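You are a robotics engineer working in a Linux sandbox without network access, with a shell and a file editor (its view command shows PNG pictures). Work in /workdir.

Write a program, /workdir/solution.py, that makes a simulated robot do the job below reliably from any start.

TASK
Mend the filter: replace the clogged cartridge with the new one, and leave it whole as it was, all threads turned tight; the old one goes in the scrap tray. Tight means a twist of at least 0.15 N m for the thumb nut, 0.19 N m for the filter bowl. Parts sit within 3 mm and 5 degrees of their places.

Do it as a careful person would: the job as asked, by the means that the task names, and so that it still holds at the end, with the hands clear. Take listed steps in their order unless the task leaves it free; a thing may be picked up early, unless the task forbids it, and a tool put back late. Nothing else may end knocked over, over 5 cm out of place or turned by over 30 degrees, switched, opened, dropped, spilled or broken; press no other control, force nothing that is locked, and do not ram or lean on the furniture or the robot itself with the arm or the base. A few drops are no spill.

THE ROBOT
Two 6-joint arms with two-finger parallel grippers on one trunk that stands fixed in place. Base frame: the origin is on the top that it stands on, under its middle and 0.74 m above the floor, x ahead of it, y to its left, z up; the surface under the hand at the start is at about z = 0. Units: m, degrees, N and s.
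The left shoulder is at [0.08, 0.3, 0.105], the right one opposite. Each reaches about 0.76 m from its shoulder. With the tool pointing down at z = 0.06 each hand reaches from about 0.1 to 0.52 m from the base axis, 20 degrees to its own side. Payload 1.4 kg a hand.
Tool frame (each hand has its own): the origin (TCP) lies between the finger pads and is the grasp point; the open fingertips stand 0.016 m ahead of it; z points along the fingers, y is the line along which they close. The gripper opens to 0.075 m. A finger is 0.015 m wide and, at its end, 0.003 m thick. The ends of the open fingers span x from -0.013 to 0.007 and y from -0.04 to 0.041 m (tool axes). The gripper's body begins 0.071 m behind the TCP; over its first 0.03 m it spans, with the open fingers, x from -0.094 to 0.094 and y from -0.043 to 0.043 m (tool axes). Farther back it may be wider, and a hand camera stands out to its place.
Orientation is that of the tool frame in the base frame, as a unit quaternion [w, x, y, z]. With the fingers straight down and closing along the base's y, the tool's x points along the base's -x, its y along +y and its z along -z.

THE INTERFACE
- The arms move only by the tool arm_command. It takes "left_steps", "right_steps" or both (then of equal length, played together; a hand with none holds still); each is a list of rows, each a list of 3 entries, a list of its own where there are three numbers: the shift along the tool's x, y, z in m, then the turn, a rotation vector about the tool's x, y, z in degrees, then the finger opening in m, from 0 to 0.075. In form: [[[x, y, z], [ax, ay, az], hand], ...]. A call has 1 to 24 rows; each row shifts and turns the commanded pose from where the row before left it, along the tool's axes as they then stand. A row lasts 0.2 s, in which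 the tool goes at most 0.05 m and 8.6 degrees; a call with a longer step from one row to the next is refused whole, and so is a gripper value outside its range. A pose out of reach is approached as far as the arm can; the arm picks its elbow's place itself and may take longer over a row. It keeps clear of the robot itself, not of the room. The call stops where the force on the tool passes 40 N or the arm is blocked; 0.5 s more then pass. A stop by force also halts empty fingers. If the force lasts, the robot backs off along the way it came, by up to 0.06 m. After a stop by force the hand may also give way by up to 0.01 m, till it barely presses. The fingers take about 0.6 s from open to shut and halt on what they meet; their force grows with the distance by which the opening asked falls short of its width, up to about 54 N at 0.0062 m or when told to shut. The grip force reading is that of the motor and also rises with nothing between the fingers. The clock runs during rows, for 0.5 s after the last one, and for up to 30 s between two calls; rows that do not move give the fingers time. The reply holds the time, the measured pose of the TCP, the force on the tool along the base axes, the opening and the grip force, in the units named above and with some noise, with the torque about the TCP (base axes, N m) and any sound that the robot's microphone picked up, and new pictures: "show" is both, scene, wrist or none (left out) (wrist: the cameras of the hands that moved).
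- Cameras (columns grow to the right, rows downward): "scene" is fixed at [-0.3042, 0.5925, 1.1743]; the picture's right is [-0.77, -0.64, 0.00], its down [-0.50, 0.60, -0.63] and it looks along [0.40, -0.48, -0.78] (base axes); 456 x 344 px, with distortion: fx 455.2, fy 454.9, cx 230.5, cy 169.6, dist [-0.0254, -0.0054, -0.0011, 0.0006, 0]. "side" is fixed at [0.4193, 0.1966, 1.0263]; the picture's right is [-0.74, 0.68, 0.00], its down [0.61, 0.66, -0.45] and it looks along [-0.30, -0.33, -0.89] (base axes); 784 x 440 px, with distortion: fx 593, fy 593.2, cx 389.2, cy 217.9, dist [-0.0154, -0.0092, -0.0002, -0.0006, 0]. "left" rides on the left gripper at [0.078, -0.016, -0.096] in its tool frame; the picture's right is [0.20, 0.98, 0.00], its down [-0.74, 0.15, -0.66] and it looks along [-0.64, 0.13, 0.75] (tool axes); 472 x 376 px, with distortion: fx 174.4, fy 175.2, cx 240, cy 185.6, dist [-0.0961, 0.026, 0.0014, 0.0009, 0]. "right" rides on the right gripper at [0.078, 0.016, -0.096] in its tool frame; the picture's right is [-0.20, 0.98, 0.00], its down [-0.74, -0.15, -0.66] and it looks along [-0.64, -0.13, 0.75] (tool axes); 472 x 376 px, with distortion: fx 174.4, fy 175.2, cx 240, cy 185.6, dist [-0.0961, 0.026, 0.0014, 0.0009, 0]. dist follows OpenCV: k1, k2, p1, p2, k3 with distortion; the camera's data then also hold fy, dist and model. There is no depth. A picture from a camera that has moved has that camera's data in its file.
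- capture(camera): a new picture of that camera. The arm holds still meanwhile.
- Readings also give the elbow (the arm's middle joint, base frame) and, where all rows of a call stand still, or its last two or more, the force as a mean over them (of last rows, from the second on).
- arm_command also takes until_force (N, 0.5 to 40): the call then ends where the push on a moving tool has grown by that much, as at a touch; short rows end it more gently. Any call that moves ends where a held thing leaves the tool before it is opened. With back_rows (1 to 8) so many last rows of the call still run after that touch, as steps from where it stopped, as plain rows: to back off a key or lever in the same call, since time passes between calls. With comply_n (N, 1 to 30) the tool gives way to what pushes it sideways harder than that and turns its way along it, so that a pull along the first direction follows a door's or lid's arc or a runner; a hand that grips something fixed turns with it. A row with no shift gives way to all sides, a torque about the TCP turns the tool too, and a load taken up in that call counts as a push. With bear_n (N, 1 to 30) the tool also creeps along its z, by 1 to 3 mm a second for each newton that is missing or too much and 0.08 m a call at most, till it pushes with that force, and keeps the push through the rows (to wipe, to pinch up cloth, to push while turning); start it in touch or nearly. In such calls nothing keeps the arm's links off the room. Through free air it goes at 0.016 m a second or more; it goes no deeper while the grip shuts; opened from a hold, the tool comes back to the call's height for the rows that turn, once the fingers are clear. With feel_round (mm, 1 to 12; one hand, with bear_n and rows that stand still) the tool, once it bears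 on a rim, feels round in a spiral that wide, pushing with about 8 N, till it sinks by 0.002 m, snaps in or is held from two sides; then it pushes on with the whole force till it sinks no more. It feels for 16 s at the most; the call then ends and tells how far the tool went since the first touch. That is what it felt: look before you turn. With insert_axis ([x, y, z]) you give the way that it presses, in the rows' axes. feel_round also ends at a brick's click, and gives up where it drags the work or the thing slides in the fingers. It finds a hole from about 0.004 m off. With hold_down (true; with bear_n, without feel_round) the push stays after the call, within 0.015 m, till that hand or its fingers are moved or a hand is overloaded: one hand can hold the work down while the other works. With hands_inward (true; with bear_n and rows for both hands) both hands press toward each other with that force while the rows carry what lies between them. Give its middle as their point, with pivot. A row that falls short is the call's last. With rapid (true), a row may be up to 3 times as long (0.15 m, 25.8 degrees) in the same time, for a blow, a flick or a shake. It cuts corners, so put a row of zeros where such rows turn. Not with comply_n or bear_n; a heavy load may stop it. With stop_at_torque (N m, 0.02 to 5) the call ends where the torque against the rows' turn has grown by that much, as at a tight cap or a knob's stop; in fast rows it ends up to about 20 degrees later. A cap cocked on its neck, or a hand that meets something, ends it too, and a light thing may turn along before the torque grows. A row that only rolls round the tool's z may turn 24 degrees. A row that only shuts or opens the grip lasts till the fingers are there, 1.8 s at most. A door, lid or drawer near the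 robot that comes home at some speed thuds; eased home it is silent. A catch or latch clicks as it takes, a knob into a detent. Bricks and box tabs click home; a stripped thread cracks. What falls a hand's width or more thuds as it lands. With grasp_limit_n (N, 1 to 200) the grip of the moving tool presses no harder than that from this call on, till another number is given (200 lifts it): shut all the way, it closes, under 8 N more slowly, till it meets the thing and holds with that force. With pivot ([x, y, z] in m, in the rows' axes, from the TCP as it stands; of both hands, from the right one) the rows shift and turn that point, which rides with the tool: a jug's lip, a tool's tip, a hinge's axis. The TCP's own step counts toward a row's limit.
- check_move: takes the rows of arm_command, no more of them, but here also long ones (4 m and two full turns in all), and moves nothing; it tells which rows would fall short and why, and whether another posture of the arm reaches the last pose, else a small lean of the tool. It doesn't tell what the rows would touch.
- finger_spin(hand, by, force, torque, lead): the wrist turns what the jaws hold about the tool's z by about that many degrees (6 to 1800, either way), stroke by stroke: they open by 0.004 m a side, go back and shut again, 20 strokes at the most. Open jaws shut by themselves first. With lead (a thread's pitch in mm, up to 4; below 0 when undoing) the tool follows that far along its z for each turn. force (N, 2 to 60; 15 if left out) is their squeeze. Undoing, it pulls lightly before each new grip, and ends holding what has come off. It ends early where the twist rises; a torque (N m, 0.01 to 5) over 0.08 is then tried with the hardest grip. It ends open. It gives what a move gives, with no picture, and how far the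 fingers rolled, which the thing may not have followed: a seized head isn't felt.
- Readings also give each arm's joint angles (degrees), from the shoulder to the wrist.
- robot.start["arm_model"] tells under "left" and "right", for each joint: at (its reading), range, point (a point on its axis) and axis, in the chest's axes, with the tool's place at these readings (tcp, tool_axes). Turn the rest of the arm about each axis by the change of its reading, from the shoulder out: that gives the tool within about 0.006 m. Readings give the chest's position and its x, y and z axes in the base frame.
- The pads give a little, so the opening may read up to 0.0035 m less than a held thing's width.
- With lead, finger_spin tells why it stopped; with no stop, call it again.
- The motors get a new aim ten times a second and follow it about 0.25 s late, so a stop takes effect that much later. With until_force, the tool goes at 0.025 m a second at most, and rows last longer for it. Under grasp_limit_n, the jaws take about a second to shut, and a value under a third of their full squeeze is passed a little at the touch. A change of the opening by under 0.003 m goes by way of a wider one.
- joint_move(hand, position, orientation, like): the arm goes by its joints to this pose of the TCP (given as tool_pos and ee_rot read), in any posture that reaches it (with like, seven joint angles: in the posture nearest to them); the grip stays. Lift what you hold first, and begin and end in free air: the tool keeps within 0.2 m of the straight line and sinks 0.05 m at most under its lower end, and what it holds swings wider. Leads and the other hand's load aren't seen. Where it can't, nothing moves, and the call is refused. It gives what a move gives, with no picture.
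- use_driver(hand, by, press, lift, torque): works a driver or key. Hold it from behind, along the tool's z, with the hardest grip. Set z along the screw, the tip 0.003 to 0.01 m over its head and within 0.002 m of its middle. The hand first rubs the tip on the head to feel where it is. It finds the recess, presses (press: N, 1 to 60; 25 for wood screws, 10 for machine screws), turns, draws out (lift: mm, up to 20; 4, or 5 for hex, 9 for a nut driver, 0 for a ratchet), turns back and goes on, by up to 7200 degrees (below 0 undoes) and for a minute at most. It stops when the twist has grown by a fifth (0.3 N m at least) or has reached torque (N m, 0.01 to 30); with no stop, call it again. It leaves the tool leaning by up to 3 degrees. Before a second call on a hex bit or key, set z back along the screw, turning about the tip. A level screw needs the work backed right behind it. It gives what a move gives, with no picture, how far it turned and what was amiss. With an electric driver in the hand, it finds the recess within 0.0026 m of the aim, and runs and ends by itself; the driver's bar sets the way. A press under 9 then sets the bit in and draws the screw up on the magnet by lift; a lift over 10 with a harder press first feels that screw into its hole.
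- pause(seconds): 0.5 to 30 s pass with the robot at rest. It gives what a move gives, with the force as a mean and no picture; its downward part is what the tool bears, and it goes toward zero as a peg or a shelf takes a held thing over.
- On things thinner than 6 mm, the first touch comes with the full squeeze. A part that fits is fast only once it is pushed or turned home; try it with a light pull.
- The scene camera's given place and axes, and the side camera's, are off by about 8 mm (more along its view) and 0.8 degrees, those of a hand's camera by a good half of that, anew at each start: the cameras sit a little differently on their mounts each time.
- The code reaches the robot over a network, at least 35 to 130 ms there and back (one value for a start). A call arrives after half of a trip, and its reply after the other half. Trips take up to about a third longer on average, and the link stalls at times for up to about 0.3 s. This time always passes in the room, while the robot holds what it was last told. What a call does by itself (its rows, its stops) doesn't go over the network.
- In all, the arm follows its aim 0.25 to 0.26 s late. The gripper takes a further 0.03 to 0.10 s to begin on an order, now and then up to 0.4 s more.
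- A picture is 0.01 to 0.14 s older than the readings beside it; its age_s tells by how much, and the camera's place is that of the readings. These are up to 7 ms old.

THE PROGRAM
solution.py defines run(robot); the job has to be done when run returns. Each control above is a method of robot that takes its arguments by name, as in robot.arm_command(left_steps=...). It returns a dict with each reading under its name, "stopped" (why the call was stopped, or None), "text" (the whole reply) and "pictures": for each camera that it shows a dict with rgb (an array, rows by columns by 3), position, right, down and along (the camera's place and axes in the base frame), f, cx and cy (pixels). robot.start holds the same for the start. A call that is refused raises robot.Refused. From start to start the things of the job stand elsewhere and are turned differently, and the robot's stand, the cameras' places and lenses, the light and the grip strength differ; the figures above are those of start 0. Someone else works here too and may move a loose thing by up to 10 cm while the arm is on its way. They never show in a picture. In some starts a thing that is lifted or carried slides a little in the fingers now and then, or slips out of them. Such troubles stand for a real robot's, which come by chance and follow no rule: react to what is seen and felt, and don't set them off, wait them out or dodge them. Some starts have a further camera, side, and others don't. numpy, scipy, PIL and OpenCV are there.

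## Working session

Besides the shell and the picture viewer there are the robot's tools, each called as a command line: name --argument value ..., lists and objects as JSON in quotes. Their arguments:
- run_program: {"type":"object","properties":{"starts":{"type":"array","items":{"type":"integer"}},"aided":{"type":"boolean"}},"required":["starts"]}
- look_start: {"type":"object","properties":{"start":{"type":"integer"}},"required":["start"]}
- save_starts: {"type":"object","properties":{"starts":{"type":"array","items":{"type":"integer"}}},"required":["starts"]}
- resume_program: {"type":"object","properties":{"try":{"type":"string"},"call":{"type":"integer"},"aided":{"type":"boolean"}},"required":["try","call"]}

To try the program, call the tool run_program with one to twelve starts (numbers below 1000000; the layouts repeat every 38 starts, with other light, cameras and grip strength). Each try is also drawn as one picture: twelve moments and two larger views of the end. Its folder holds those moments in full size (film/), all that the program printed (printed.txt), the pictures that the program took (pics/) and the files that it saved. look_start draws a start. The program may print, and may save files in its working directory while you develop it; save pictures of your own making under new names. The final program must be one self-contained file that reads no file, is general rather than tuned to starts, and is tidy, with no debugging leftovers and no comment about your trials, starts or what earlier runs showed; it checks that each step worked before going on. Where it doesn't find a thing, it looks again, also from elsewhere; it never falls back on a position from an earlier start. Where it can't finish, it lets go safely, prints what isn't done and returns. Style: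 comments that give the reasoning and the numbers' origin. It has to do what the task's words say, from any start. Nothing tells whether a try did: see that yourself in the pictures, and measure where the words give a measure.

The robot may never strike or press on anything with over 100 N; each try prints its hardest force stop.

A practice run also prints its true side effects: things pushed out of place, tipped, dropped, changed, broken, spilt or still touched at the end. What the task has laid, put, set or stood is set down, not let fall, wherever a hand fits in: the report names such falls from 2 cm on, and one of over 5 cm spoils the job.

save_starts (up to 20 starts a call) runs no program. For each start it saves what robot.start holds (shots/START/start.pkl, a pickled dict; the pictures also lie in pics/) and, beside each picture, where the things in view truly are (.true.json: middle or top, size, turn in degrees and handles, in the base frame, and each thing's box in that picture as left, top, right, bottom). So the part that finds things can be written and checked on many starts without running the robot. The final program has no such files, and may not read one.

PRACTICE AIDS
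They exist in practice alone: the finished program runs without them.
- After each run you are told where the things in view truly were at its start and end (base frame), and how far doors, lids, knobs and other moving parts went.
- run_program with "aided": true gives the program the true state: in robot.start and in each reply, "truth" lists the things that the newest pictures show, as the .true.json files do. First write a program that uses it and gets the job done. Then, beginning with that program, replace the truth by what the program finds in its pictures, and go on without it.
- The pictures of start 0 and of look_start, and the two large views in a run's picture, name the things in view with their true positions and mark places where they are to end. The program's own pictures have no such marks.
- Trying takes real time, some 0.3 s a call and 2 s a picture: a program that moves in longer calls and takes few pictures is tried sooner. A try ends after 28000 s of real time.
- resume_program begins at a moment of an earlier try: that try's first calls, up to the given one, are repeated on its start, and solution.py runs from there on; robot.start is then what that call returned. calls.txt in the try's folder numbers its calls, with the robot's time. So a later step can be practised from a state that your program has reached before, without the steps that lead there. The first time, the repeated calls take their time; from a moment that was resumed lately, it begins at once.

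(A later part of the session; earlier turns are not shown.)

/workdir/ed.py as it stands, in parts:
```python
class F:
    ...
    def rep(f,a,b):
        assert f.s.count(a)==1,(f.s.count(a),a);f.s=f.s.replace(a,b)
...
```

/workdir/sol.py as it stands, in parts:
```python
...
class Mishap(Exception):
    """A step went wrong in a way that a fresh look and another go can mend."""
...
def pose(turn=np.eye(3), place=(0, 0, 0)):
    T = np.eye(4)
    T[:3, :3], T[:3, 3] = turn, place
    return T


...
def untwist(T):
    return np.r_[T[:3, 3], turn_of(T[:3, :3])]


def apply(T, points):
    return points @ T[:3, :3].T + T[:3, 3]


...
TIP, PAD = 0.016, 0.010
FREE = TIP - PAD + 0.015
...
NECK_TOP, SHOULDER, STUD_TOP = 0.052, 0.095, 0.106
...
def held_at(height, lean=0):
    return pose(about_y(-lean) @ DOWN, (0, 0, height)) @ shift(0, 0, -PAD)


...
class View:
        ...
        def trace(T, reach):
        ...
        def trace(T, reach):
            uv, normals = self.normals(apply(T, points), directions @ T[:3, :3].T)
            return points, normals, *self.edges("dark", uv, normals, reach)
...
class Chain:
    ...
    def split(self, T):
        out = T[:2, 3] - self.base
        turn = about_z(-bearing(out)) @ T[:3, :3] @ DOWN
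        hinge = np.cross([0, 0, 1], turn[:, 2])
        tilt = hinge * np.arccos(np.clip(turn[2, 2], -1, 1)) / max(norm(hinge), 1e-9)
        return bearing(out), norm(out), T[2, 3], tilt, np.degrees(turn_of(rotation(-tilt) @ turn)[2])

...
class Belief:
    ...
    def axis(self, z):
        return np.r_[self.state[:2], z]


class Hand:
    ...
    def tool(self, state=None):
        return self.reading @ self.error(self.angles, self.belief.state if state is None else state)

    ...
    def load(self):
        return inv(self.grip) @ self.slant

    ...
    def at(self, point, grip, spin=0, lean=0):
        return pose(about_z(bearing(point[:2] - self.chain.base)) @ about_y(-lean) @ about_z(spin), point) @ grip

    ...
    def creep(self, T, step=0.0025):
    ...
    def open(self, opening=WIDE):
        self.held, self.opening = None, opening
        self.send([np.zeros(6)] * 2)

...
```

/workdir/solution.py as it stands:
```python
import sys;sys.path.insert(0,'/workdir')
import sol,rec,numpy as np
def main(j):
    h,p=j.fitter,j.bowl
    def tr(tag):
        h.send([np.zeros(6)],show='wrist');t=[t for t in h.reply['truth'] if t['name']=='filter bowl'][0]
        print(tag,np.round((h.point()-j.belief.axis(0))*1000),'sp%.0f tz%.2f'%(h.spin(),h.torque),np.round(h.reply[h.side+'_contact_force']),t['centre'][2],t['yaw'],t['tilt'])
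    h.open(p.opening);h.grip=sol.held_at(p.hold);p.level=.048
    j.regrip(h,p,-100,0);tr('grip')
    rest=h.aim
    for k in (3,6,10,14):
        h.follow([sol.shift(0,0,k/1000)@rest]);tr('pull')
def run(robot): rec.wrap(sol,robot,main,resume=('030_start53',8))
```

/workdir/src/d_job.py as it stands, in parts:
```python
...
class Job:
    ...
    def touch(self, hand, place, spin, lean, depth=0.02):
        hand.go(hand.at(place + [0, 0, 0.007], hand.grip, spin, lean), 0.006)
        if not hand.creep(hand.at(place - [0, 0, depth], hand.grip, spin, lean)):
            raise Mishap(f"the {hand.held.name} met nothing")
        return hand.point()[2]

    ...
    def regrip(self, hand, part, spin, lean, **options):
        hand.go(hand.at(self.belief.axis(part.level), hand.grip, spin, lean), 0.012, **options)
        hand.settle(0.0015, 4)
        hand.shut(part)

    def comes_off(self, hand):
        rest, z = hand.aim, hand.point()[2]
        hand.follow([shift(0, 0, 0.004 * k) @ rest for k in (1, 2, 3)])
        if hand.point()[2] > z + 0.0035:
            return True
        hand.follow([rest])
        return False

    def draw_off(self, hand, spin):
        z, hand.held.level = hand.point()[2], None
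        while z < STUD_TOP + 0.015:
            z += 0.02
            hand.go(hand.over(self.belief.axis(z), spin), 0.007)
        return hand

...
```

```bash
cd /workdir && cat src/b_vision.py
```

```text
Fit = namedtuple("Fit", "x information quality count")


class View:
    def __init__(self, picture, mat=None):
        self.lens = picture
        axes = np.array([picture["right"], picture["down"], picture["along"]]).T
        self.pose = pose(Rotation.from_matrix(axes).as_matrix(), picture["position"])
        rgb = picture["rgb"].astype(np.float32)
        red, green, blue = rgb.transpose(2, 0, 1)
        self.hidden = np.zeros(red.shape, np.uint8)
        logs = np.log(cv2.GaussianBlur(rgb, (0, 0), 1) + 6)
        self.mat = self.mat_colour(logs) if mat is None else mat
        balanced = np.float32(rgb * np.exp(self.mat.mean() - self.mat + [-0.13, 0, 0.13]))
        self.channel = {"blue": -red, "warm": red - blue, "red": red - green, "dark": -rgb.mean(2),
                        "dull": -np.ptp(balanced, axis=2) - balanced.mean(2) / 2}
        logs = logs - self.mat
        warmth, redness = logs[..., 0] - logs[..., 2], logs[..., 0] - logs[..., 1]
        light = logs.mean(2)
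        self.colour = {"mat": (abs(warmth) < 0.1) & (light > -0.9), "blue": warmth < -0.12, "red": redness > 0.5,
                       "grey": (warmth > 0.1) & (redness < 0.65) & (light < -0.15)}

    def mat_colour(self, logs):
        samples, seen = self.sample(logs, box(np.arange(0.1, 0.4, 0.01), np.arange(-0.5, 0.5, 0.01), [0]))
        samples = samples[seen]
        warmth = samples[:, 0] - samples[:, 2]
        return np.median(samples[abs(warmth - np.percentile(warmth, 20)) < 0.08], 0)

    def pixels(self, points):
        lens = self.lens
        depth = np.maximum(points[..., 2], 1e-4)
        x, y = points[..., 0] / depth, points[..., 1] / depth
        k1, k2, p1, p2, k3 = lens["dist"]
        r2 = np.minimum(x * x + y * y, 9)
        k = 1 + r2 * (k1 + r2 * (k2 + r2 * k3))
        return np.stack([lens["f"] * (x * k + 2 * p1 * x * y + p2 * (r2 + 2 * x * x)) + lens["cx"],
                         lens["fy"] * (y * k + p1 * (r2 + 2 * y * y) + 2 * p2 * x * y) + lens["cy"]], -1)

    @staticmethod
    def lookup(image, uv, hidden):
        size = np.array(hidden.shape[::-1])
        column, row = np.moveaxis(np.clip(uv + 0.5, 0, size - 1).astype(int), -1, 0)
        return image[row, column], ((uv > 3) & (uv < size - 4)).all(-1) & (hidden[row, column] == 0)

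    def sample(self, image, points):
        local = apply(inv(self.pose), points)
        values, seen = self.lookup(image, self.pixels(local), self.hidden)
        return values, seen & (local[..., 2] > 0.4 * norm(local, axis=-1))

    def shows(self, colour, points):
        values, seen = self.sample(self.colour[colour], points)
        return values & seen

    def outline(self, corners, step=2.0):
        corners = corners[corners[:, 2] > 0.01]
        if len(corners) < 3:
            return np.zeros((0, 3)), np.zeros((0, 3))
        hull = corners[cv2.convexHull(np.float32(corners[:, :2] / corners[:, 2:]), returnPoints=False)[:, 0]]
        sides = np.roll(hull, -1, 0) - hull
        lengths = np.minimum(norm(self.pixels(hull + sides) - self.pixels(hull), axis=1), 500) + 1e-9
        ends = np.r_[0, np.cumsum(lengths)]
        along = np.arange(step / 2, ends[-1], step)
        side = np.searchsorted(ends, along) - 1
        return hull[side] + sides[side] * ((along - ends[side]) / lengths[side])[:, None], sides[side]

    def normals(self, points, directions):
        uv = self.pixels(points)
        normals = (self.pixels(points + directions * 0.01) - uv)[:, ::-1] * [1, -1]
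        return uv, normals / (norm(normals, axis=1, keepdims=True) + 1e-12)

    def paint(self, mask, outline):
        if len(outline) > 2:
            polygon = np.int32(np.clip(self.pixels(outline), -2000, 2000) * 16)
            cv2.fillPoly(mask, [polygon], 1, shift=4)
            cv2.polylines(mask, [polygon], True, 1, 4, shift=4)

    def hide(self, T, solids):
        for solid in solids:
            self.paint(self.hidden, self.outline(apply(T, solid), 4.0)[0])

    def edges(self, channel, uv, normals, reach):
        steps = np.arange(-reach - 1.5, reach + 1.51, 0.5)
        across = normals[:, ::-1] * [1, -1]
        grid = (uv[:, None, None] + steps[:, None, None] * normals[:, None, None]
                + np.array([-1, 0, 1])[:, None] * across[:, None, None])
        grid = np.float32(grid).reshape(len(uv), -1, 2)
        profile = cv2.remap(self.channel[channel], grid[..., 0], grid[..., 1], cv2.INTER_CUBIC,
                            borderMode=cv2.BORDER_REPLICATE).reshape(len(uv), -1, 3).mean(2)
        fall = (profile[:, :-4] + 1.5 * profile[:, 1:-3] - 1.5 * profile[:, 3:-1] - profile[:, 4:]) / 2.5
        before, here, after, steps = fall[:, :-2], fall[:, 1:-1], fall[:, 2:], steps[3:-3]
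        peaks = here * (here >= before) * (here >= after)
        best = np.arange(len(uv)), np.argmax(peaks * np.exp(-0.5 * (steps / reach) ** 2), 1)
        curve = np.minimum(before[best] - 2 * here[best] + after[best], -1e-6)
        offsets = steps[best[1]] + np.clip(0.25 * (before[best] - after[best]) / curve, -0.25, 0.25)
        return uv + normals * offsets[:, None], peaks[best]

    def tracer(self, model):
        def trace(T, reach):
            hidden, found = self.hidden.copy(), []
            for solid, channel in model:
                points, directions = self.outline(apply(T, solid))
                if channel and len(points):
                    uv, normals = self.normals(points, directions)
                    seen = self.lookup(hidden, uv, hidden)[1]
                    if seen.any():
                        found.append((apply(inv(T), points[seen]), normals[seen],
                                      *self.edges(channel, uv[seen], normals[seen], reach)))
                self.paint(hidden, points)
            return [np.concatenate(column) for column in zip(*found)]
        return trace

    def finger_tracer(self, opening):
        points, directions = [], []
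        for sign in (-1, 1):
            corner = (FINGER + [0, opening / 2, 0]) * [1, sign, 1]
            for a, b, first, last, count in ((0, 1, 0.22, 0.82, 24), (2, 3, 0.2, 0.7, 8), (3, 4, 0.1, 0.88, 28)):
                points += [corner[a] + t * (corner[b] - corner[a]) for t in np.linspace(first, last, count)]
                directions += [(corner[b] - corner[a]) * sign] * count
        points, directions = np.array(points), np.array(directions)

        def trace(T, reach):
            uv, normals = self.normals(apply(T, points), directions @ T[:3, :3].T)
            return points, normals, *self.edges("dark", uv, normals, reach)
        return trace

    def fit(self, trace, place, prior, reaches, start=None):
        stiffness = inv(prior)
        x = np.zeros(len(prior)) if start is None else start
        for reach in reaches:
            found = trace(place(x), reach)
            if not found or len(found[0]) < 10:
                return Fit(x, 0 * prior, 0.0, 0)
            points, normals, uv, strength = found
            sure = np.clip((strength - 3) / 10, 0, 1)

            def misses(x):
                return ((self.pixels(apply(place(x), points)) - uv) * normals).sum(1)

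            for tolerance in (0.5 * reach, 0.25 * reach, 0.25 * reach):
                miss = misses(x)
                slope = np.array([misses(x + 1e-5 * unit) - miss for unit in np.eye(len(x))]).T / 1e-5
                weight = sure / (1 + (miss / tolerance) ** 2)
                information = slope.T @ (slope * weight[:, None])
                x = x - np.linalg.solve(information + stiffness, slope.T @ (weight * miss) + stiffness @ x)
        return Fit(x, information, np.mean((abs(misses(x)) < 0.8) * sure), len(points))

    def best_fit(self, trace, place, prior, reaches, tries, enough):
        random, fits = np.random.default_rng(0), []
        for start in [np.zeros(len(prior)), *random.multivariate_normal(np.zeros(len(prior)), prior, tries - 1)]:
            fits.append(self.fit(trace, place, prior, reaches, start))
            if fits[-1].quality > enough:
                break
        return max(fits, key=lambda fit: fit.quality)

    def fit_part(self, part, T, prior, reaches=(5, 3, 2, 2)):
        def place(x):
            return pose(rotation(x[3:]) @ T[:3, :3], T[:3, 3] + x[:3])

        to_camera = inv(self.pose)
        fit = self.fit(self.tracer(part.model), lambda x: to_camera @ place(x), prior, reaches)
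        return place(fit.x), fit

    def spot_plate(self):
        cell = 0.004
        xs, ys = np.arange(0, 0.64, cell), np.arange(-0.56, 0.56, cell)
        blue = np.float32(self.shows("blue", box(xs, ys, [0.007]))).reshape(len(xs), len(ys))
        around = np.arange(-30, 31) * cell
        guesses = []
        for yaw in range(0, 180, 10):
            x, y, _ = abs(box(around, around, [0]) @ about_z(yaw)).T
            beyond = np.maximum(x - PLATE[0], y - PLATE[1])
            kernel = (beyond < 0) * ((x > 0.038) | (y > 0.034)) - 1.0 * (beyond > 0.004) * (beyond < 0.02)
            score = cv2.filter2D(blue, -1, np.float32(kernel / (kernel > 0).sum()).reshape(len(around), -1))
            i, j = np.unravel_index(score.argmax(), score.shape)
            guesses.append((score[i, j], xs[i], ys[j], np.radians(yaw)))
        return max(guesses)

    def spot_part(self, part, turns, grid):
        def share(points, unseen):
            values, seen = self.sample(self.colour[part.colour], points)
            return np.where(seen, values, unseen).mean(1)

        grid = grid + [0, 0, part.band / 2 if upright(turns[0]) else part.radius]
        spots = []
        for turn in turns:
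            core = part.core @ turn.T
            places = grid[share(grid[:, None] + core[::5], 0) > 0.2]
            rays = places - self.pose[:3, 3]
            across = np.cross(rays, [1e-6, 0, 1])
            sideways = [way / norm(way, axis=1, keepdims=True) for way in (across, np.cross(rays, across))]
            ways = ring(1, 0, 12)[:, :2] @ np.stack(sideways, 1)
            along = ways @ turn[:, 2:]
            extent = part.band / 2 * abs(along) + part.radius * np.sqrt(abs(1 - along ** 2))
            score = share(places[:, None] + core, 0.4) - share(places[:, None] + ways * (extent + 0.008), 0.3)
            spots += [(score[k], places[k], turn) for k in np.flatnonzero(score > 0.45)]
        spots.sort(key=lambda spot: -spot[0])
        guesses = []
        while spots and len(guesses) < 6:
            score, place, turn = spots[0]
            guesses.append((score, pose(turn, place) @ shift(0, 0, -part.band / 2)))
            spots = [spot for spot in spots
                     if norm(spot[1] - place) > 2 * part.radius or abs(spot[2][:, 2] @ turn[:, 2]) < 0.8]
        return guesses

    def wall_contrast(self, part, T):
        wall = cylinder(part.width / 2, part.band, part.height)
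        points, directions = self.outline(apply(inv(self.pose) @ T, wall))
        beyond = apply(inv(T) @ self.pose, points)[:, 2] > part.band + 0.01
        uv, normals = self.normals(points[beyond], directions[beyond])
        seen = self.lookup(self.hidden, uv, self.hidden)[1]
        if seen.sum() < 10:
            return 0
        return np.median(np.maximum(*[self.edges("dark", uv[seen], sign * normals[seen], 2)[1] for sign in (1, -1)]))


class Table:
    CELL = 0.005
    XS, YS = np.arange(-0.25, 0.8, CELL), np.arange(-0.85, 0.85, CELL)

    def __init__(self):
        self.cells = box(self.XS, self.YS, [0]).reshape(len(self.XS), len(self.YS), 3)
        self.bare = np.zeros(self.cells.shape[:2], bool)
        self.low = self.bare.copy()

    def patches(self, view, colour):
        rays = view.pose[:3, 3] - self.cells
        shown = view.shows(colour, self.cells) & (rays[..., 2] > 0.4 * norm(rays, axis=-1))
        shown = cv2.morphologyEx(np.uint8(shown), cv2.MORPH_OPEN, np.ones((3, 3)))
        _, labels, stats, _ = cv2.connectedComponentsWithStats(shown, connectivity=4)
        return (labels > 0) & (stats[labels, cv2.CC_STAT_AREA] * self.CELL ** 2 > 0.008)

    def note(self, view):
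        mat, red = self.patches(view, "mat"), self.patches(view, "red")
        self.bare = (self.bare | mat) & ~red
        self.low |= mat | red

    def within(self, place, radius):
        return norm(self.cells[..., :2] - place[:2], axis=-1) < radius

    def read(self, layer, points):
        index = np.int32((points[:, :2] - self.cells[0, 0, :2]) / self.CELL + 0.5)
        return layer[tuple(np.clip(index, 0, np.array(layer.shape) - 1).T)]

    def depth(self, mask):
        return cv2.distanceTransform(np.pad(np.uint8(mask), 1), cv2.DIST_L2, 5)[1:-1, 1:-1] * self.CELL

    def tray_in(self, view):
        floor = view.shows("red", self.cells) & view.shows("red", self.cells + [0, 0, TRAY_RIM])
        depth = self.depth(cv2.morphologyEx(np.uint8(floor), cv2.MORPH_CLOSE, np.ones((3, 3))))
        middle = self.cells[depth > depth.max() - 0.003]
        return depth.max(), middle[norm(middle - middle.mean(0), axis=1).argmin()] + [0, 0, TRAY_FLOOR]

    def gauge(self, pillars):
        known = np.any([self.within(place, radius + 0.015) for place, radius, _ in pillars], 0)
        low, bare = (self.depth(mask | known) - self.depth(~(mask | known)) for mask in (self.low, self.bare))

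        def room(points):
            z = points[:, 2]
            gaps = [self.read(low, points) + z / 6, np.maximum(self.read(bare, points), z - TRAY_RIM)]
            gaps += [np.maximum(norm(points[:, :2] - place[:2], axis=1) - radius, z - top)
                     for place, radius, top in pillars]
            return np.min(gaps[0]), np.min(gaps)
        return room
```

```bash
cd /workdir && sed -n 1,300p src/d_job.py
```

```text
Stance = namedtuple("Stance", "hand grip point spin lean penalty")


class Job:
    STROKE = 100
    SPINS = (0, 30, -30, 60, -60, 90, -90)
    TIPPED = 40
    ASIDE = 60
    RELAY = 50

    def __init__(self, robot):
        self.robot, self.belief, self.table = robot, Belief(), Table()
        self.hands = [Hand(robot, side, self.belief) for side in ("left", "right")]
        self.bowl = Part("filter bowl", 0.0275, 0.084, 0.052, 0.045, 35, 0.042, 0.048, Thread(0.002, 0.19), band=0.014)
        self.nut = Part("thumb nut", 0.0133, 0.014, 0.0259, 0.010, 50, 0.096, 0.102, Thread(0.001, 0.15), "red")
        self.old, self.new = (Part(name, 0.0149, 0.044, 0.0285, 0.030, 15, NECK_TOP, SHOULDER)
                              for name in ("clogged cartridge", "new cartridge"))
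        self.new.level = None
        self.new.model = [(cylinder(0.0149, 0.041, 0.044), "dark"), (cylinder(0.0143, 0.003, 0.041), None),
                          (cylinder(0.0149, 0, 0.003), "dark")]
        self.parts = [self.bowl, self.nut, self.old, self.new]
        self.tray = self.active = self.fitter = self.stance = None
        self.failed, self.mistaken = [], []
        self.steps = [("take off the bowl", self.put_aside, self.bowl),
                      ("take off the thumb nut", self.put_aside, self.nut),
                      ("put the clogged cartridge in the scrap tray", self.scrap, self.old),
                      ("fit the new cartridge", self.insert, self.new),
                      ("screw on the thumb nut", self.screw_on, self.nut),
                      ("screw on the bowl", self.screw_on, self.bowl)]

    def other(self, hand):
        return self.hands[hand is self.hands[0]]

    def use(self, hand):
        if self.active not in (None, hand):
            self.active.retire(self.ASIDE)
        self.active = hand
        return hand

    def look(self, hand, must_fix=False):
        view = hand.snap()
        hidden = view.hidden.copy()
        if hand.held:
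            view.hide(inv(hand.camera) @ hand.load(), [hand.held.solid])
        view.fixed = hand.fix(view) or (must_fix and hand.find_filter(view, view.spot_plate()))
        if hand.held:
            view.hidden, hidden = hidden, view.hidden
            hand.feel_held(view)
            view.hidden = hidden
        self.table.note(view)
        return view

    def fixed_views(self):
        return [View(self.robot.capture(camera=name)["pictures"][name])
                for name in ("scene", "side") if name in self.robot.start["pictures"]]

    def survey(self):
        for hand in self.hands:
            hand.retire(-40)
        for azimuth in (-40, -15, -65):
            views = {}
            for hand in self.hands:
                hand.go(hand.station(azimuth))
                views[hand] = hand.snap()
            guesses = sorted(((view.spot_plate(), hand) for hand, view in views.items()), key=lambda g: -g[0][0])
            if any(hand.find_filter(views[hand], guess) for guess, hand in guesses):
                break
        else:
            raise Unfinished("the filter was not found")
        for hand, view in views.items():
            if not hand.fixes:
                hand.fix(view, 30)
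        for hand, view in views.items():
            view.pose = hand.tool() @ hand.camera
        views = list(views.values())
        for hand in self.hands:
            hand.go(hand.station(15))
            views.append(self.look(hand))
        views += self.fixed_views()
        for view in views:
            self.table.note(view)
        self.tray = max((self.table.tray_in(view) for view in views), key=lambda found: found[0])[1]
        self.search(self.new, np.array([0.2, 0]), views)
        work = self.belief.axis(self.nut.entry)
        self.fitter = max(self.hands, key=lambda hand: hand.plan(hand.at(work, held_at(self.nut.hold)))[1])
        self.active = self.other(self.fitter)

    def on_plate(self, places):
        return (abs(apply(inv(self.belief.filter_pose()), places)[..., :2]) < PLATE).all(-1)

    def resting_places(self, part, middle, span):
        table = self.table
        steps = np.arange(-span, span, max(0.003, span / 120))
        places = box(steps, steps, [0]) + [*middle[:2], 0]
        around = table.read(cv2.blur(np.float32(table.low | self.on_plate(table.cells)), (21, 21)), places)
        taken = [(self.belief.axis(0), 0.04), (np.zeros(2), 0.05)] + [(hand.chain.base, 0.07) for hand in self.hands]
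        taken += [(other.middle(), 0.025) for other in self.parts if other is not part and other.pose is not None]
        near = np.any([norm(places[:, :2] - hand.chain.base, axis=1) < 0.5 for hand in self.hands], 0)
        vacant = np.all([norm(places[:, :2] - xy[:2], axis=1) > radius for xy, radius in taken], 0)
        places = places[(around > 0.55) & near & vacant]
        places[norm((places - self.tray)[:, :2], axis=1) < 0.06, 2] = TRAY_FLOOR
        places[self.on_plate(places), 2] = PLATE_TOP
        return places

    def sight(self, view, part, middle, span):
        view.hide(inv(view.pose) @ self.belief.filter_pose(), [solid for solid, _ in FILTER[1:-1]] + [
            other.solid + [0, 0, other.level] for other in self.parts if other.level])
        places, found = self.resting_places(part, middle, span), []
        guesses = [(0.7, part.pose)] * (part.pose is not None)
        for turns in ([np.eye(3)], [about_z(yaw) @ about_y(90) for yaw in range(0, 180, 15)]):
            guesses += view.spot_part(part, turns, places)
        prior = spread(0.005, 0.005, 0.0015, 0.015, 0.015, 0.2)
        for score, T in guesses:
            two_ended = part.clear and not upright(T)
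            for _ in range(3 if two_ended else 1):
                T, fit = view.fit_part(part, T, prior)
                faint = max(1 - view.wall_contrast(part, T) / 7, 0) if two_ended else 0
                doubts = sum(norm(part.middle(T) - place) < 0.04 for place in self.mistaken)
                if fit.quality > 0.55 and fit.count >= 15:
                    found.append((score + fit.quality + 0.1 * upright(T) - faint - 0.4 * doubts, T))
                T = T @ pose(about_y(180), (0, 0, part.band))
        return max([(1.2, None)] + found, key=lambda f: f[0])

    def search(self, part, middle, views):
        found = [self.sight(view, part, middle, 0.6) for view in views]
        for azimuth in (-40, 0, -80, 45):
            for hand in sorted(self.hands, key=lambda hand: norm(hand.chain.base - middle[:2])):
                if all(score < 1.7 for score, _ in found):
                    self.use(hand).retire(azimuth)
                    found.append(self.sight(self.look(hand), part, middle, 0.6))
        part.pose = max(found, key=lambda f: f[0])[1]
        if part.pose is None:
            raise Unfinished(f"the {part.name} was not found")

    def level_in(self, view, part):
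        prior = spread(0.001, 0.001, 0.003, 0.03, 0.03, 1e-4)
        T, fit = max((view.fit_part(part, pose(place=self.belief.axis(z)), prior) for z in (part.seat, part.entry)),
                     key=lambda found: found[1].quality)
        return T[2, 3] if fit.quality > 0.78 else None

    def pillars(self, but):
        filter_pose = self.belief.filter_pose()
        pillars = [(apply(filter_pose, place), radius, top) for places, radius, top in (
            (box([0], [0], [0]), 0.028, 0.126),
            (box((-0.02, 0.02), (-0.016, 0.016), [0]), 0.023, 0.042),
            (box((-0.06, -0.045, 0.045, 0.06), [0], [0]), 0.01, 0.034),
            (box((-0.057, 0, 0.057), (-0.027, 0.027), [0]), 0.033, PLATE_TOP)) for place in places]
        pillars += [(np.zeros(3), 0.03, 1)] + [(hand.chain.base, 0.04, 0.2) for hand in self.hands]
        for part in self.parts:
            if part.pose is not None:
                top = -1 if part is but else apply(part.pose, part.solid)[:, 2].max()
                pillars += [(apply(part.pose, np.array([0, 0, z * part.height])), part.radius, top) for z in (0.2, 0.8)]
        return pillars

    def choose(self, part, stances):
        room, hull = self.table.gauge(self.pillars(part)), gripper_hull(part.opening)

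        def cost(stance):
            hand, grip, point, spin, lean, penalty = stance
            to_tall, to_any = room(apply(hand.at(point, grip, spin), hull))
            if to_tall < -0.01:
                return np.inf
            tight = max(0.025 - to_any, 0) * 1000
            tried = sum(4 * (old.hand is hand) * (1 + (old.lean == lean) + (abs(old.spin - spin) < 15))
                        for old in self.failed)
            return penalty + tight + tried + hand.stretch(point) + abs(spin) / 30 + 2 * (hand is not self.active)

        for price, stance in sorted(zip(map(cost, stances), stances), key=lambda pair: pair[0]):
            hand, grip, point, spin, lean, _ = stance
            if price < np.inf and hand.reaches(hand.at(point, grip, spin)):
                self.use(hand).rise()
                hand.grip = grip
                if hand.has_way(point, spin):
                    self.stance = stance
                    return stance
        raise Mishap(f"no arm can get at the place for the {part.name}")

    def goal(self, part):
        return self.tray if part is self.old else self.belief.axis(STUD_TOP + 0.01)

    def upright_stances(self, part, foot, other_end):
        point, stances = foot + [0, 0, part.hold - FREE], []
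        for hand, lean in product(self.hands, (0, 10, 20, 30, 40)):
            if part.thread:
                suits = hand is self.fitter and lean == 0
            else:
                suits = lean > 0 and hand.reaches(hand.at(other_end, held_at(part.hold, lean)))
            penalty = lean / 3 + (hand.stretch(other_end) if suits else self.RELAY)
            stances += [Stance(hand, held_at(FREE, lean), point, spin, lean, penalty) for spin in self.SPINS]
        return stances

    def lying_stances(self, part):
        stances = []
        for hand in self.hands:
            for T in [part.pose] + [part.pose @ pose(about_y(180), (0, 0, part.height))] * (not part.clear):
                point = apply(T, np.array([0, 0, part.hold])) - [0, 0, FREE]
                heading = bearing(T[:3, 2]) - bearing(point[:2] - hand.chain.base)
                for spin, tipped in ((heading, -self.TIPPED), (heading + 180, self.TIPPED)):
                    spin = (spin + 180) % 360 - 180
                    stances += [Stance(hand, held_at(FREE, lean), point, spin, lean, penalty)
                                for lean, penalty in ((tipped, 20), (0, 0 if part is self.old else 40))
                                if abs(spin) < 110]
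        return stances

    def close_in(self, part, stance):
        hand, _, point, spin, _, _ = stance
        planned, seen = part.middle(), part.pose
        top = apply(part.pose, part.solid)[:, 2].max()
        hand.travel(point, spin)
        for span, allowed, z, step in ((0.15, 0.025, top, 0.025), (0.04, 0.01, point[2] + 0.003, 0.012),
                                       (0.02, 0.006, point[2], 0.012)):
            before = part.middle()
            part.pose = self.sight(self.look(hand), part, before, span)[1]
            if part.pose is None:
                self.failed.append(stance)
                if z == top:
                    self.mistaken.append(before)
                return False
            if norm(part.middle() - before) > allowed or abs(part.pose[:3, 2] @ seen[:3, 2]) < 0.97:
                return False
            target = np.r_[(point + part.middle() - planned)[:2], z]
            if z == top:
                hand.go(hand.over(target, spin))
                hand.open(part.opening)
            else:
                hand.go(hand.at(target, hand.grip, spin), step, until_force=22)
                hand.settle(0.0015)
        foot = hand.at(np.r_[target[:2], apply(part.pose, part.solid)[:, 2].min()], np.eye(4), spin)
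        hand.shut(part)
        held = inv(hand.tool()) @ foot
        hand.grip = inv(pose(held[:3, :3], held[:3, 3] * [1, 0, 1]))
        if not upright(part.pose):
            hand.slant = inv(foot) @ part.pose
        hand.taken, part.pose = hand.load(), None
        hand.go(hand.over(foot[:3, 3] + [0, 0, 0.03], spin), 0.008)
        return True

    def pick(self, part):
        for _ in range(10):
            if part.pose is None:
                self.search(part, self.active.point(), [self.look(self.active)])
            standing = upright(part.pose)
            stance = self.choose(part, self.upright_stances(part, part.pose[:3, 3], self.goal(part)) if standing
                                 else self.lying_stances(part))
            hand = stance.hand
            hand.open()
            if not self.close_in(part, stance):
                hand.rise()
            elif standing and stance.penalty < self.RELAY:
                return hand
            elif standing:
                self.park(hand)
            elif stance.lean:
                hand.rise()
                load, hand.grip = hand.load(), held_at(part.hold, -stance.lean)
                hand.slant = hand.grip @ load
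                self.park(hand)
            elif part is self.old and hand.stretch(self.tray) < 5:
                return hand
            else:
                self.park(hand, (90, -90))
        raise Unfinished(f"the {part.name} could not be picked up")

    def take(self, part):
        if part.level is None:
            return self.pick(part)
        return self.unscrew(part) if part.thread else self.slide_off(part)

    def parking(self, hand, part):
        table, axis = self.table, self.belief.axis(0)
        cells = table.cells[..., :2]
        room = table.depth(table.bare) - part.radius
        for other in self.parts:
            if other.pose is not None:
                room = np.minimum(room, norm(cells - other.middle()[:2], axis=-1) - 0.06)
        reach, apart = norm(cells - hand.chain.base, axis=-1), norm(cells - axis[:2], axis=-1)
        taker = self.fitter if part.thread else min(self.hands, key=lambda hand: hand.stretch(self.goal(part)))
        score = np.minimum(room, 0.07) - 0.1 * apart - 0.05 * abs(reach - 0.24) - 0.005 * taker.stretch(cells)
        score[(room < 0.025) | (reach < 0.17) | (reach > 0.36) | (apart < 0.15) | (cells[..., 0] < 0.05)] = -np.inf
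        places = []
        while len(places) < 8 and score.max() > -np.inf:
            places.append((table.cells[np.unravel_index(score.argmax(), score.shape)], score.max()))
            score[table.within(places[-1][0], 0.05)] = -np.inf
        return places

    def touch(self, hand, place, spin, lean, depth=0.02):
        hand.go(hand.at(place + [0, 0, 0.007], hand.grip, spin, lean), 0.006)
        if not hand.creep(hand.at(place - [0, 0, depth], hand.grip, spin, lean)):
            raise Mishap(f"the {hand.held.name} met nothing")
        return hand.point()[2]

    def ease(self, hand):
        hand.follow([shift(0, 0, max(hand.reading[2, 3] - hand.aim[2, 3] - 0.001, 0)) @ hand.aim])

    def set_down(self, hand, place, spin):
        part = hand.held
        hand.go(hand.over(place + [0, 0, 0.025], spin), 0.015)
        self.look(hand)
        self.touch(hand, place, spin, 0)
        self.ease(hand)
```

```bash
cd /workdir && sed -n '301,$p' src/d_job.py; cat build.sh; cat rec.py; cat drop_solution.py wrap_solution.py
```

```text
        hand.open(part.opening)
        hand.free()
        hand.go(hand.over(place + [0, 0, part.height + 0.005], spin), 0.012)
        part.pose = self.sight(self.look(hand), part, place, 0.06)[1]
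        if part.pose is None:
            raise Mishap(f"the {part.name} is not where it was put")

    def carry(self, hand, place, spin):
        hand.rise()
        self.look(hand)
        hand.travel(place, spin)
        return self.look(hand)

    def park(self, hand, spins=SPINS):
        part = hand.held
        for _ in range(5):
            stances = [Stance(hand, hand.grip, place, spin, None, -300 * score)
                       for place, score in self.parking(hand, part) for spin in spins]
            _, _, place, spin, _, _ = self.choose(part, stances)
            view = self.carry(hand, place, spin)
            patch = self.table.within(place, part.radius + 0.02)
            mat, seen = view.sample(view.colour["mat"], self.table.cells[patch])
            if (seen & ~mat).sum() < 6:
                return self.set_down(hand, place, spin)
            self.table.bare[patch] &= mat | ~seen
        raise Unfinished(f"there is no room to put down the {part.name}")

    def hover(self, hand, z, spin):
        for _ in range(4):
            hand.go(hand.over(self.belief.axis(z), spin), 0.015)
            hand.settle()
            view = self.look(hand, must_fix=True)
            if view.fixed and norm(hand.point()[:2] - self.belief.axis(z)[:2]) < (0.001 if hand.held else 0.002):
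                break
        if not view.fixed:
            raise Mishap("the filter is not in sight")
        return view

    def approach(self, hand, lean, spin):
        self.use(hand).open()
        hand.free()
        hand.rise()
        hand.grip = held_at(FREE, lean)
        hand.travel(self.belief.axis(0), spin)
        return self.hover(hand, SAFE, spin)

    def straddle(self, hand, part, lean, spin):
        self.approach(hand, lean, spin)
        self.hover(hand, max(part.level + part.height, STUD_TOP), spin)
        hand.open(part.opening)
        hand.grip = held_at(part.hold, lean)

    def regrip(self, hand, part, spin, lean, **options):
        hand.go(hand.at(self.belief.axis(part.level), hand.grip, spin, lean), 0.012, **options)
        hand.settle(0.0015, 4)
        hand.shut(part)

    def comes_off(self, hand):
        rest, z = hand.aim, hand.point()[2]
        hand.follow([shift(0, 0, 0.004 * k) @ rest for k in (1, 2, 3)])
        if hand.point()[2] > z + 0.0035:
            return True
        hand.follow([rest])
        return False

    def draw_off(self, hand, spin):
        z, hand.held.level = hand.point()[2], None
        while z < STUD_TOP + 0.015:
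            z += 0.02
            hand.go(hand.over(self.belief.axis(z), spin), 0.007)
        return hand

    def unscrew(self, part):
        hand, stroke = self.fitter, self.STROKE
        self.straddle(hand, part, 0, -stroke)
        lean = hand.least_lean(self.belief.axis(part.entry), hand.grip)
        self.regrip(hand, part, -stroke, lean, until_force=22)
        for _ in range(30):
            hand.roll(self.belief.axis(part.level), stroke, 20, lean, 0.001)
            part.level = min(part.level + part.thread.pitch * 2 * stroke / 360, part.entry)
            if self.comes_off(hand):
                return self.draw_off(hand, stroke)
            hand.open(part.width + 0.018)
            hand.roll(self.belief.axis(part.level), -stroke, 23, lean)
            self.regrip(hand, part, -stroke, lean)
        raise Unfinished(f"the {part.name} does not come off")

    def slide_off(self, part):
        seat = self.belief.axis(part.seat)
        direct = [stance for stance in self.upright_stances(part, self.tray, self.belief.axis(STUD_TOP + 0.01))
                  if stance.penalty < self.RELAY]
        relayed = [stance._replace(penalty=stance.penalty + self.RELAY)
                   for stance in self.upright_stances(part, seat, seat) if stance.spin == 0]
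        stance = self.choose(part, direct + relayed)
        self.straddle(stance.hand, part, stance.lean, 0)
        self.regrip(stance.hand, part, 0, 0, until_force=22)
        self.draw_off(stance.hand, 0)
        if stance.penalty < self.RELAY:
            return stance.hand
        self.park(stance.hand)
        return self.pick(part)

    def put_aside(self, part):
        if part.pose is None or norm((part.middle() - self.belief.axis(0))[:2]) < 0.14:
            self.park(self.take(part))

    def scrap(self, part):
        hand = self.take(part)
        for _ in range(5):
            spin = self.choose(part, [Stance(hand, hand.grip, self.tray, spin, None, 0) for spin in self.SPINS]).spin
            depth, place = self.table.tray_in(self.carry(hand, self.tray, spin))
            if depth < 0.025:
                depth, place = max((self.table.tray_in(view) for view in self.fixed_views()), key=lambda f: f[0])
            elif norm(place - self.tray) < 0.04:
                self.tray = place
                hand.travel(place, spin)
                return self.set_down(hand, place, spin)
            self.tray = place
        raise Unfinished("the scrap tray was not found")

    def find_hole(self, hand, ledge, through, spin, lean):
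        cells = box(range(-3, 4), range(-3, 4), [0]) @ [[1, 0, 0], [0.5, 0.75 ** 0.5, 0], [0, 0, 0]]
        for cell in sorted(cells, key=norm)[:19]:
            z = self.touch(hand, self.belief.axis(ledge) + 0.0015 * cell, spin, lean, ledge - through + 0.025)
            if z < through:
                return
            ledge = min(ledge, z)
        raise Mishap(f"the {hand.held.name} does not go on")

    def leave(self, hand, part):
        hand.open(part.opening)
        hand.free()
        level = self.level_in(self.hover(hand, max(part.seat + part.height, STUD_TOP) + 0.005, hand.spin()), part)
        if level is None or level > part.seat + 0.007:
            raise Mishap(f"the {part.name} is not on its seat")
        part.level = part.seat

    def insert(self, part):
        hand = self.take(part)
        self.carry(hand, self.belief.axis(0), 0)
        self.hover(hand, STUD_TOP + 0.012, 0)
        self.find_hole(hand, STUD_TOP, part.seat + 0.008, 0, 0)
        self.ease(hand)
        self.leave(hand, part)

    def screw_on(self, part):
        hand, stroke, pitch = self.take(part), self.STROKE, part.thread.pitch
        self.carry(hand, self.belief.axis(0), stroke)
        lean = hand.least_lean(self.belief.axis(part.entry), held_at(part.hold))
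        ledge = part.entry + 0.004
        self.hover(hand, STUD_TOP + 0.012, stroke)
        if ledge < SHOULDER:
            for z in (0.1, 0.08):
                hand.go(hand.over(self.belief.axis(z), stroke), 0.01)
            self.hover(hand, ledge + 0.012, stroke)
        self.touch(hand, self.belief.axis(ledge) + 0.0045 * hand.tool()[:3, 1] * [1, 1, 0], stroke, lean)
        hand.lies_at(ledge)
        self.find_hole(hand, ledge, ledge - 0.002, stroke, lean)
        hand.roll(self.belief.axis(part.entry - 0.005), -stroke, 8.8, lean, stop_at_torque=0.15)
        self.ease(hand)
        if self.comes_off(hand):
            raise Mishap(f"the {part.name} did not catch the thread")
        part.level = part.entry - pitch * (stroke - hand.spin()) / 360
        for _ in range(30):
            place = self.belief.axis(part.level)
            hand.open(part.width + 0.018)
            hand.grip = held_at(part.hold)
            hand.roll(place, stroke, 23, lean)
            self.regrip(hand, part, stroke, lean)
            stopped = hand.roll(place, 25 - stroke, 8.8, lean, -pitch / 2, stop_at_torque=part.thread.twist)
            tight = stopped and self.prove(hand, part, lean)
            part.level = max(part.level - pitch * (stroke - hand.spin()) / 360, part.seat)
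            if tight and part.level > part.seat + pitch:
                raise Mishap(f"the {part.name} binds before its seat")
            if tight:
                return self.leave(hand, part)
        raise Unfinished(f"the {part.name} does not get tight")

    def prove(self, hand, part, lean):
        twists = [0]
        for to in np.arange(hand.spin() - 3, -self.STROKE - 5, -3)[:12]:
            hand.roll(self.belief.axis(part.seat), to, 8, lean)
            twists.append(hand.torque)
            if sorted(twists)[-2] > part.thread.twist + 0.22:
                return True
        return False

    def put_away(self, hand):
        here = hand.point()
        if norm(here[:2] - self.belief.axis(0)[:2]) < 0.03 and here[2] < STUD_TOP + 0.015:
            self.ease(hand)
            if not self.comes_off(hand):
                return False
            self.draw_off(hand, hand.spin())
        self.park(hand)
        return True

    def recover(self, part):
        hand = self.active
        here = hand.point()
        if hand.held and self.put_away(hand):
            return
        hand.open(part.opening)
        hand.free()
        hand.rise()
        views = [self.look(hand), self.approach(hand, 0, 0)]
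        level = self.level_in(views[1], part)
        if level is None:
            part.level = None
            self.search(part, here, views)
        elif part.level is None:
            part.pose, part.level = None, np.clip(level, part.seat, part.entry)

    def attempt(self, step, part):
        self.failed, self.mistaken = [], []
        for again in range(8):
            try:
                if again:
                    self.recover(part)
                return step(part)
            except Mishap as mishap:
                print(f"Another go: {mishap}.")
                self.failed += [self.stance] * (self.stance is not None)
        raise Unfinished(f"the {part.name} gave trouble time and again")

    def work(self):
        self.survey()
        while self.steps:
            _, step, part = self.steps[0]
            self.attempt(step, part)
            del self.steps[0]
        self.active.retire()

    def give_up(self):
        for hand in self.hands:
            with suppress(Mishap, Unfinished):
                if hand.held:
                    self.put_away(hand)
            with suppress(Mishap):
                hand.retire()


def run(robot):
    job = Job(robot)
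    try:
        job.work()
    except (Mishap, Unfinished) as trouble:
        job.give_up()
        print(f"Stopped: {trouble}. Not done: {'; '.join(step[0] for step in job.steps) or 'clearing the hands'}.")
    else:
        print("The filter is mended.")
#!/bin/sh
cd /workdir; cat src/a_geometry.py src/b_vision.py src/c_arm.py src/d_job.py > sol.py; python -c "import sol"
"""dev wrapper: logs every call of sol.py with truth; checkpoints at every look"""
import sys,pickle,time,traceback,os,numpy as np,cv2,io
cv2.setNumThreads(1)
np.set_printoptions(suppress=True,precision=1,linewidth=250)
SHORT={'thumb nut':('nut',.007),'filter bowl':('bowl',.042),'cartridge':('new',.022),'clogged cartridge':('old',.022)}
def dump(job,robot):
    class P(pickle.Pickler):
        def persistent_id(s,o):
            if o is robot: return 'robot'
            if o is job.table.cells: return 'cells'
            if isinstance(o,dict) and 'pictures' in o and 'clock' in o: return 'reply'
    b=io.BytesIO();P(b).dump(job);import zlib;return zlib.compress(b.getvalue(),1)
def undump(sol,data,robot):
    import zlib
    class U(pickle.Unpickler):
        def persistent_load(s,i): return {'robot':robot,'cells':sol.Table().cells,'reply':robot.start}[i]
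    return U(io.BytesIO(zlib.decompress(data))).load()
def wrap(sol,robot,main=None,resume=None,job=None,F0=None,drops=()):
    out=open('trace.txt','w');looks=[];truth={}
    def say(*a): print(*a,file=out,flush=True)
    def stack(): return '>'.join(f.name for f in traceback.extract_stack() if f.filename==sol.__file__ and f.name not in('run','work','send','follow','<lambda>','attempt'))
    if resume:
        l=pickle.load(open(f'/workdir/runs/{resume[0]}/looks.pkl','rb'))[0][resume[1]]
        job=undump(sol,l['job'],robot);F0=l['F0']
    job=job or sol.Job(robot);sol.say=say
    def tell(T): return ' '.join('%s %s y%.0f t%.1f'%(SHORT[t['name']][0],np.array(np.array(t['centre'])-F0-[0,0,SHORT[t['name']][1]])*1000,t['yaw'],t.get('tilt',0)) for t in T if t['name'] in SHORT)
    sol.tell=tell
    send0=sol.Hand.send
    def send(h,rows,**o):
        try: return send0(h,rows,**o)
        finally:
            r=h.reply;e=sol.untwist(sol.inv(h.aim)@h.reading);p=h.point()-job.belief.axis(0)
            say(f"{r['clock']:.1f} {h.side[0]} {stack()} n{len(rows)} p",p*1000,'sp%.0f'%h.spin(),'lag',(h.reading-h.aim)[:3,3]*1000,'%.1f'%np.degrees(e[5]),'F',np.round(r[h.side+'_contact_force']).astype(int),'tz %.2f'%h.torque,'op %.1f'%(h.gap*1000),'%.0f'%r[h.side+'_grip_force'],r['stopped'] or '',[l for l in r['text'].split('\n') if not l.startswith(('left','right','chest','clock','truth','stopped'))] or '')
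    sol.Hand.send=send
    fit0=sol.View.fit;fits=[]
    def fit(v,*a,**k):
        f=fit0(v,*a,**k);fits.append((stack().split('>')[-1],f));return f
    sol.View.fit=fit
    if F0 is None:
        F0=[t for t in robot.start.get('truth') or [] if t['name']=='filter bowl']
        F0=np.r_[F0[0]['centre'][:2],0] if F0 else None
    look0=sol.Job.look
    def look(j,h,*a,**kw):
        fits.clear();g0=h.grip;v=look0(j,h,*a,**kw);k=len(looks)
        cv2.imwrite(f'look{k:03d}.png',v.lens['rgb'][...,::-1])
        T=h.reply.get('truth') or []
        looks.append(dict(stack=stack(),side=h.side,clock=h.reply['clock'],lens={a:b for a,b in v.lens.items() if a!='rgb'},pose=v.pose,tool=h.tool(),camera=h.camera,mat=h.mat,gap=h.gap,held=h.held and h.held.name,grip=h.grip,slant=h.slant,grip0=g0,state=j.belief.state.copy(),truth=T,F0=F0,fixed=v.fixed,point=h.point(),reading=h.reading,job=dump(j,robot)))
        say('   LOOK',k,'fixed' if v.fixed else 'NOFIX',' '.join('%s:%.2f/%d'%(n[:2],f.quality,f.count) for n,f in fits),'p',(h.point()-j.belief.axis(0))*1000,'held' if h.held else '',np.r_[sol.inv(h.grip)[:3,3]*1000,np.degrees(np.arcsin(sol.inv(h.grip)[0,2]))] if h.held else '')
        if F0 is not None and T: say('      truth',tell(T))
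        return v
    sol.Job.look=look
    sight0=sol.Job.sight
    def sight(j,view,part,*a):
        fits.clear();f=sight0(j,view,part,*a)
        say('   SIGHT',part.name,f[1] is not None and ((f[1][:3,3]-j.belief.axis(0))*1000,'up' if sol.upright(f[1]) else 'lying %.0f'%sol.bearing(f[1][:3,2])),['%.2f'%x.quality for n,x in fits]);return f
    sol.Job.sight=sight
    way0=sol.Hand.has_way
    def has_way(h,p,sp):
        ok=way0(h,p,sp);say('   WAY',h.side,(p-job.belief.axis(0))*1000,'sp%.0f'%sp,'lean %.0f'%np.degrees(np.arcsin(h.grip[0,2])),ok);return ok
    sol.Hand.has_way=has_way
    ch0=sol.Job.choose
    def choose(j,part,stances):
        st=ch0(j,part,stances);r=j.table.gauge(j.pillars(part))(sol.apply(st.hand.at(st.point,st.grip,st.spin),sol.gripper_hull(part.opening)))
        say('   CHOSE',stack(),part.name,st.hand.side,'room',np.array(r)*1000);return st
    sol.Job.choose=choose
    lev0=sol.Job.level_in
    def level_in(j,v,part):
        fits.clear();z=lev0(j,v,part);say('   LEVEL',part.name,z and '%.1f'%(z*1000),['%.2f'%x.quality for n,x in fits]);return z
    sol.Job.level_in=level_in
    sol.print=lambda *a:(say('>>>',*a),print(*[str(x).replace('Another go: ','')[:70] for x in a],'@%.0f'%max(h.reply['clock'] for h in job.hands)))
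    rng=np.random.default_rng(int(abs(robot.start['left_tool_pos'][2]+robot.start['right_tool_pos'][0])*1e5));drops=set(drops and drops[rng.integers(len(drops))]);go0=sol.Hand.go
    def go(h,T,*a,**k):
        st=stack();key=h.held and st.split('>')[0][:3]+':'+h.held.name[:3]
        if key in drops and st.endswith(('travel','rise','draw_off')) and ('pick>park' not in st) and rng.random()<.3:
            drops.remove(key);aims=h.path(h.aim,T,.025);h.follow(aims[:rng.integers(len(aims))+1]);rest=h.aim;part=h.held
            ang=rng.uniform(0,6.28);w=np.radians(7)*np.array([np.cos(ang),np.sin(ang),0]);n=rng.integers(0,4)*('draw' not in st)
            if n: h.follow([rest@sol.twist(np.r_[0,0,0,w*j]) for j in range(1,n+1)])
            h.open();h.held=None
            if n: h.follow([rest@sol.twist(np.r_[0,0,0,w*j]) for j in range(n-1,-1,-1)])
            raise sol.Mishap(f'DROP {key} {st.split(">")[-1]} tilt {7*n} z {h.point()[2]*1000:.0f}')
        return go0(h,T,*a,**k)
    sol.Hand.go=go
    t0=time.process_time()
    try: (main or sol.Job.work)(job)
    except Exception as e:
        say(traceback.format_exc());print('EXC',repr(e)[:200],'>'.join(f.name for f in traceback.extract_tb(e.__traceback__))[-150:])
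        try: job.give_up()
        except Exception as e: say(traceback.format_exc());print('EXC2',repr(e)[:200])
    say('state',job.belief.state[:2]*1000,np.degrees(job.belief.state[2:9]),np.degrees(job.belief.state[15:21]))
    print('cpu %.0f clock %.0f looks %d'%(time.process_time()-t0,max(h.reply['clock'] for h in job.hands),len(looks)))
    pickle.dump((looks,np.packbits(job.table.bare),np.packbits(job.table.low)),open('looks.pkl','wb'))
import sys;sys.path.insert(0,'/workdir')
import sol,rec
def run(robot): rec.wrap(sol,robot,drops=[['put:fil','ins:new'],['put:thu','scr:fil'],['scr:clo','scr:thu']])
import sys;sys.path.insert(0,'/workdir')
import sol,rec
def run(robot): rec.wrap(sol,robot)
```

```bash
cd /workdir && cat ed.py && cat > e33.py <<'EOF'
from ed import F
with F('d_job') as f:
    f.rep('0.0285, 0.030, 15, NECK_TOP','0.0285, 0.030, 25, NECK_TOP')
    f.rep('''        self.regrip(hand, part, -stroke, lean, until_force=22)
        for _ in range(30):
''','''        self.regrip(hand, part, -stroke, lean, until_force=22)
        if self.comes_off(hand):
            return self.draw_off(hand, -stroke)
        for _ in range(30):
''')
    f.rep('''point = apply(T, np.array([0, 0, part.hold])) - [0, 0, FREE]''',
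          '''point = apply(T, np.array([0, 0, part.hold])) - [0, 0, FREE + max(part.radius - TIP, 0)]''')
    f.rep('''                load, hand.grip = hand.load(), held_at(part.hold, -stance.lean)
                hand.slant = hand.grip @ load
''','''                load = hand.load()
                hand.grip = inv(pose(held_at(0, -stance.lean)[:3, :3].T, load[:3, 3]))
                hand.slant = hand.grip @ load
''')
    f.rep('''        if not hand.creep(hand.at(place - [0, 0, depth], hand.grip, spin, lean)):
            raise Mishap(f"the {hand.held.name} met nothing")
''','''        hand.creep(hand.at(place - [0, 0, depth], hand.grip, spin, lean))
''')
    f.rep('''        self.touch(hand, self.belief.axis(ledge) + 0.0045 * hand.tool()[:3, 1] * [1, 1, 0], stroke, lean)
''','''        beside = self.belief.axis(ledge) + 0.0045 * hand.tool()[:3, 1] * [1, 1, 0]
        if self.touch(hand, beside, stroke, lean) < ledge - 0.013:
            raise Mishap(f"the {part.name} met nothing")
''')
with F('c_arm') as f:
    f.rep('''            if self.reading[2, 3] - self.aim[2, 3] > 0.0075:
                return True
        return False
''','''            if self.reading[2, 3] - self.aim[2, 3] > 0.0075:
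                break
''')
    f.rep('''        for _ in range(tries):
            miss = untwist(inv(self.reading) @ self.aim)
            if norm(miss[:3]) < tolerance and np.degrees(norm(miss[3:])) < 1.5:
                break
''','''        pressed = 0
        for _ in range(tries):
            miss = untwist(inv(self.reading) @ self.aim)
            pressed += self.reading[2, 3] - self.aim[2, 3]
            if pressed > 0.014 or (norm(miss[:3]) < tolerance and np.degrees(norm(miss[3:])) < 1.5):
                break
''')
EOF
python e33.py && ./build.sh; ls runs | tail -25; cat sh.sh
```

```text
class F:
    def __init__(f,n): f.p='/workdir/src/'+n+'.py';f.s=open(f.p).read()
    def __enter__(f): return f
    def __exit__(f,t,*a):
        if t is None: open(f.p,'w').write(f.s)
    def rep(f,a,b):
        assert f.s.count(a)==1,(f.s.count(a),a);f.s=f.s.replace(a,b)
    def between(f,a,b,new):
        i=f.s.index(a);j=f.s.index(b,i);f.s=f.s[:i]+new+f.s[j:]
028_start32
028_start33
029_start0
029_start11
029_start12
029_start19
029_start2
029_start23
029_start28
029_start32
029_start34
029_start35
029_start37
029_start6
030_start39
030_start41
030_start42
030_start46
030_start48
030_start51
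030_start53
030_start55
030_start58
031_start53
032_start53
#!/bin/bash
# sh.sh run from to part : trace between two clock times, compact
python - "$@" <<'P'
import sys,re
d,a,b,p=sys.argv[1:5];t=0;skip=sys.argv[5] if len(sys.argv)>5 else 'snap|settle|creep'
for l in open(f'/workdir/runs/{d}/trace.txt',errors='ignore'):
    m=re.match(r'([\d.]+) [lr] ',l)
    if m: t=float(m[1])
    if not float(a)<=t<=float(b) or re.search(skip,l): continue
    l=l.strip()
    if l.startswith('truth'):
        m=re.search(p+r' \[.*?\] y\S+ t\S+',l);print(' T',re.sub(r'\.0?|(?<=\[) +| (?= )','',m[0]) if m else '-',end='');continue
    l=re.sub(r'(fi|ca):[\d.]+/\d+ ','',l);l=re.sub(r' \S*>(\w+>\w+) n',r' \1 n',l);l=re.sub(r'stopped in row.*?: ','STOP ',l)
    l=re.sub(r"\['0.*","",l).replace('array','') if l.startswith('SIGHT') else l
    l=re.sub(r'(\d\d)\.\d?(?!\d)',r'\1',l);l=re.sub(r'lag \[.*?\] \S+ ','',l) if 'LAG' not in skip else l
    print('\n'+re.sub(r'(?<=\[) +| (?= )','',l)[:130],end='')
print()
P
```

```bash
cd /workdir && python - <<'EOF'
# how much downward correction do settles need in the happy path?
import glob,re,numpy as np
tot=[]
for f in sorted(glob.glob('runs/029_*/trace.txt')):
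    prev=None;acc=None
    for l in open(f):
        m=re.match(r'(\S+) (\w) (\S*) n\d+ p \[(.*?)\] sp\S+ lag \[(.*?)\]',l)
        if not m: continue
        lag=np.array(m[5].split(),float)
        if m[3].endswith('settle'):
            acc=(acc or [0,0,m[3]]);acc[0]+=prev[2];acc[1]=max(acc[1],acc[0])
        elif acc: tot.append((acc[1],acc[2]));acc=None
        prev=lag
a=np.array([t[0] for t in tot]);print(len(a),np.percentile(a,[50,90,99,100]));print(sorted(tot)[-8:])
EOF
```

```text
354 [0.5   2.8   4.941 5.4  ]
[(np.float64(4.6000000000000005), 'insert>leave>hover>settle'), (np.float64(4.8), 'insert>leave>hover>settle'), (np.float64(4.8), 'put_aside>take>unscrew>straddle>approach>hover>settle'), (np.float64(4.8), 'screw_on>take>pick>close_in>settle'), (np.float64(5.1), 'insert>take>pick>close_in>settle'), (np.float64(5.2), 'put_aside>take>unscrew>regrip>settle'), (np.float64(5.3), 'screw_on>take>pick>close_in>settle'), (np.float64(5.4), 'put_aside>take>unscrew>straddle>approach>hover>settle')]
```

```bash
cd /workdir && sed -i 's/pressed > 0.014/pressed > 0.008/' src/c_arm.py && ./build.sh && cp drop_solution.py solution.py
```

```text
(no output)
```

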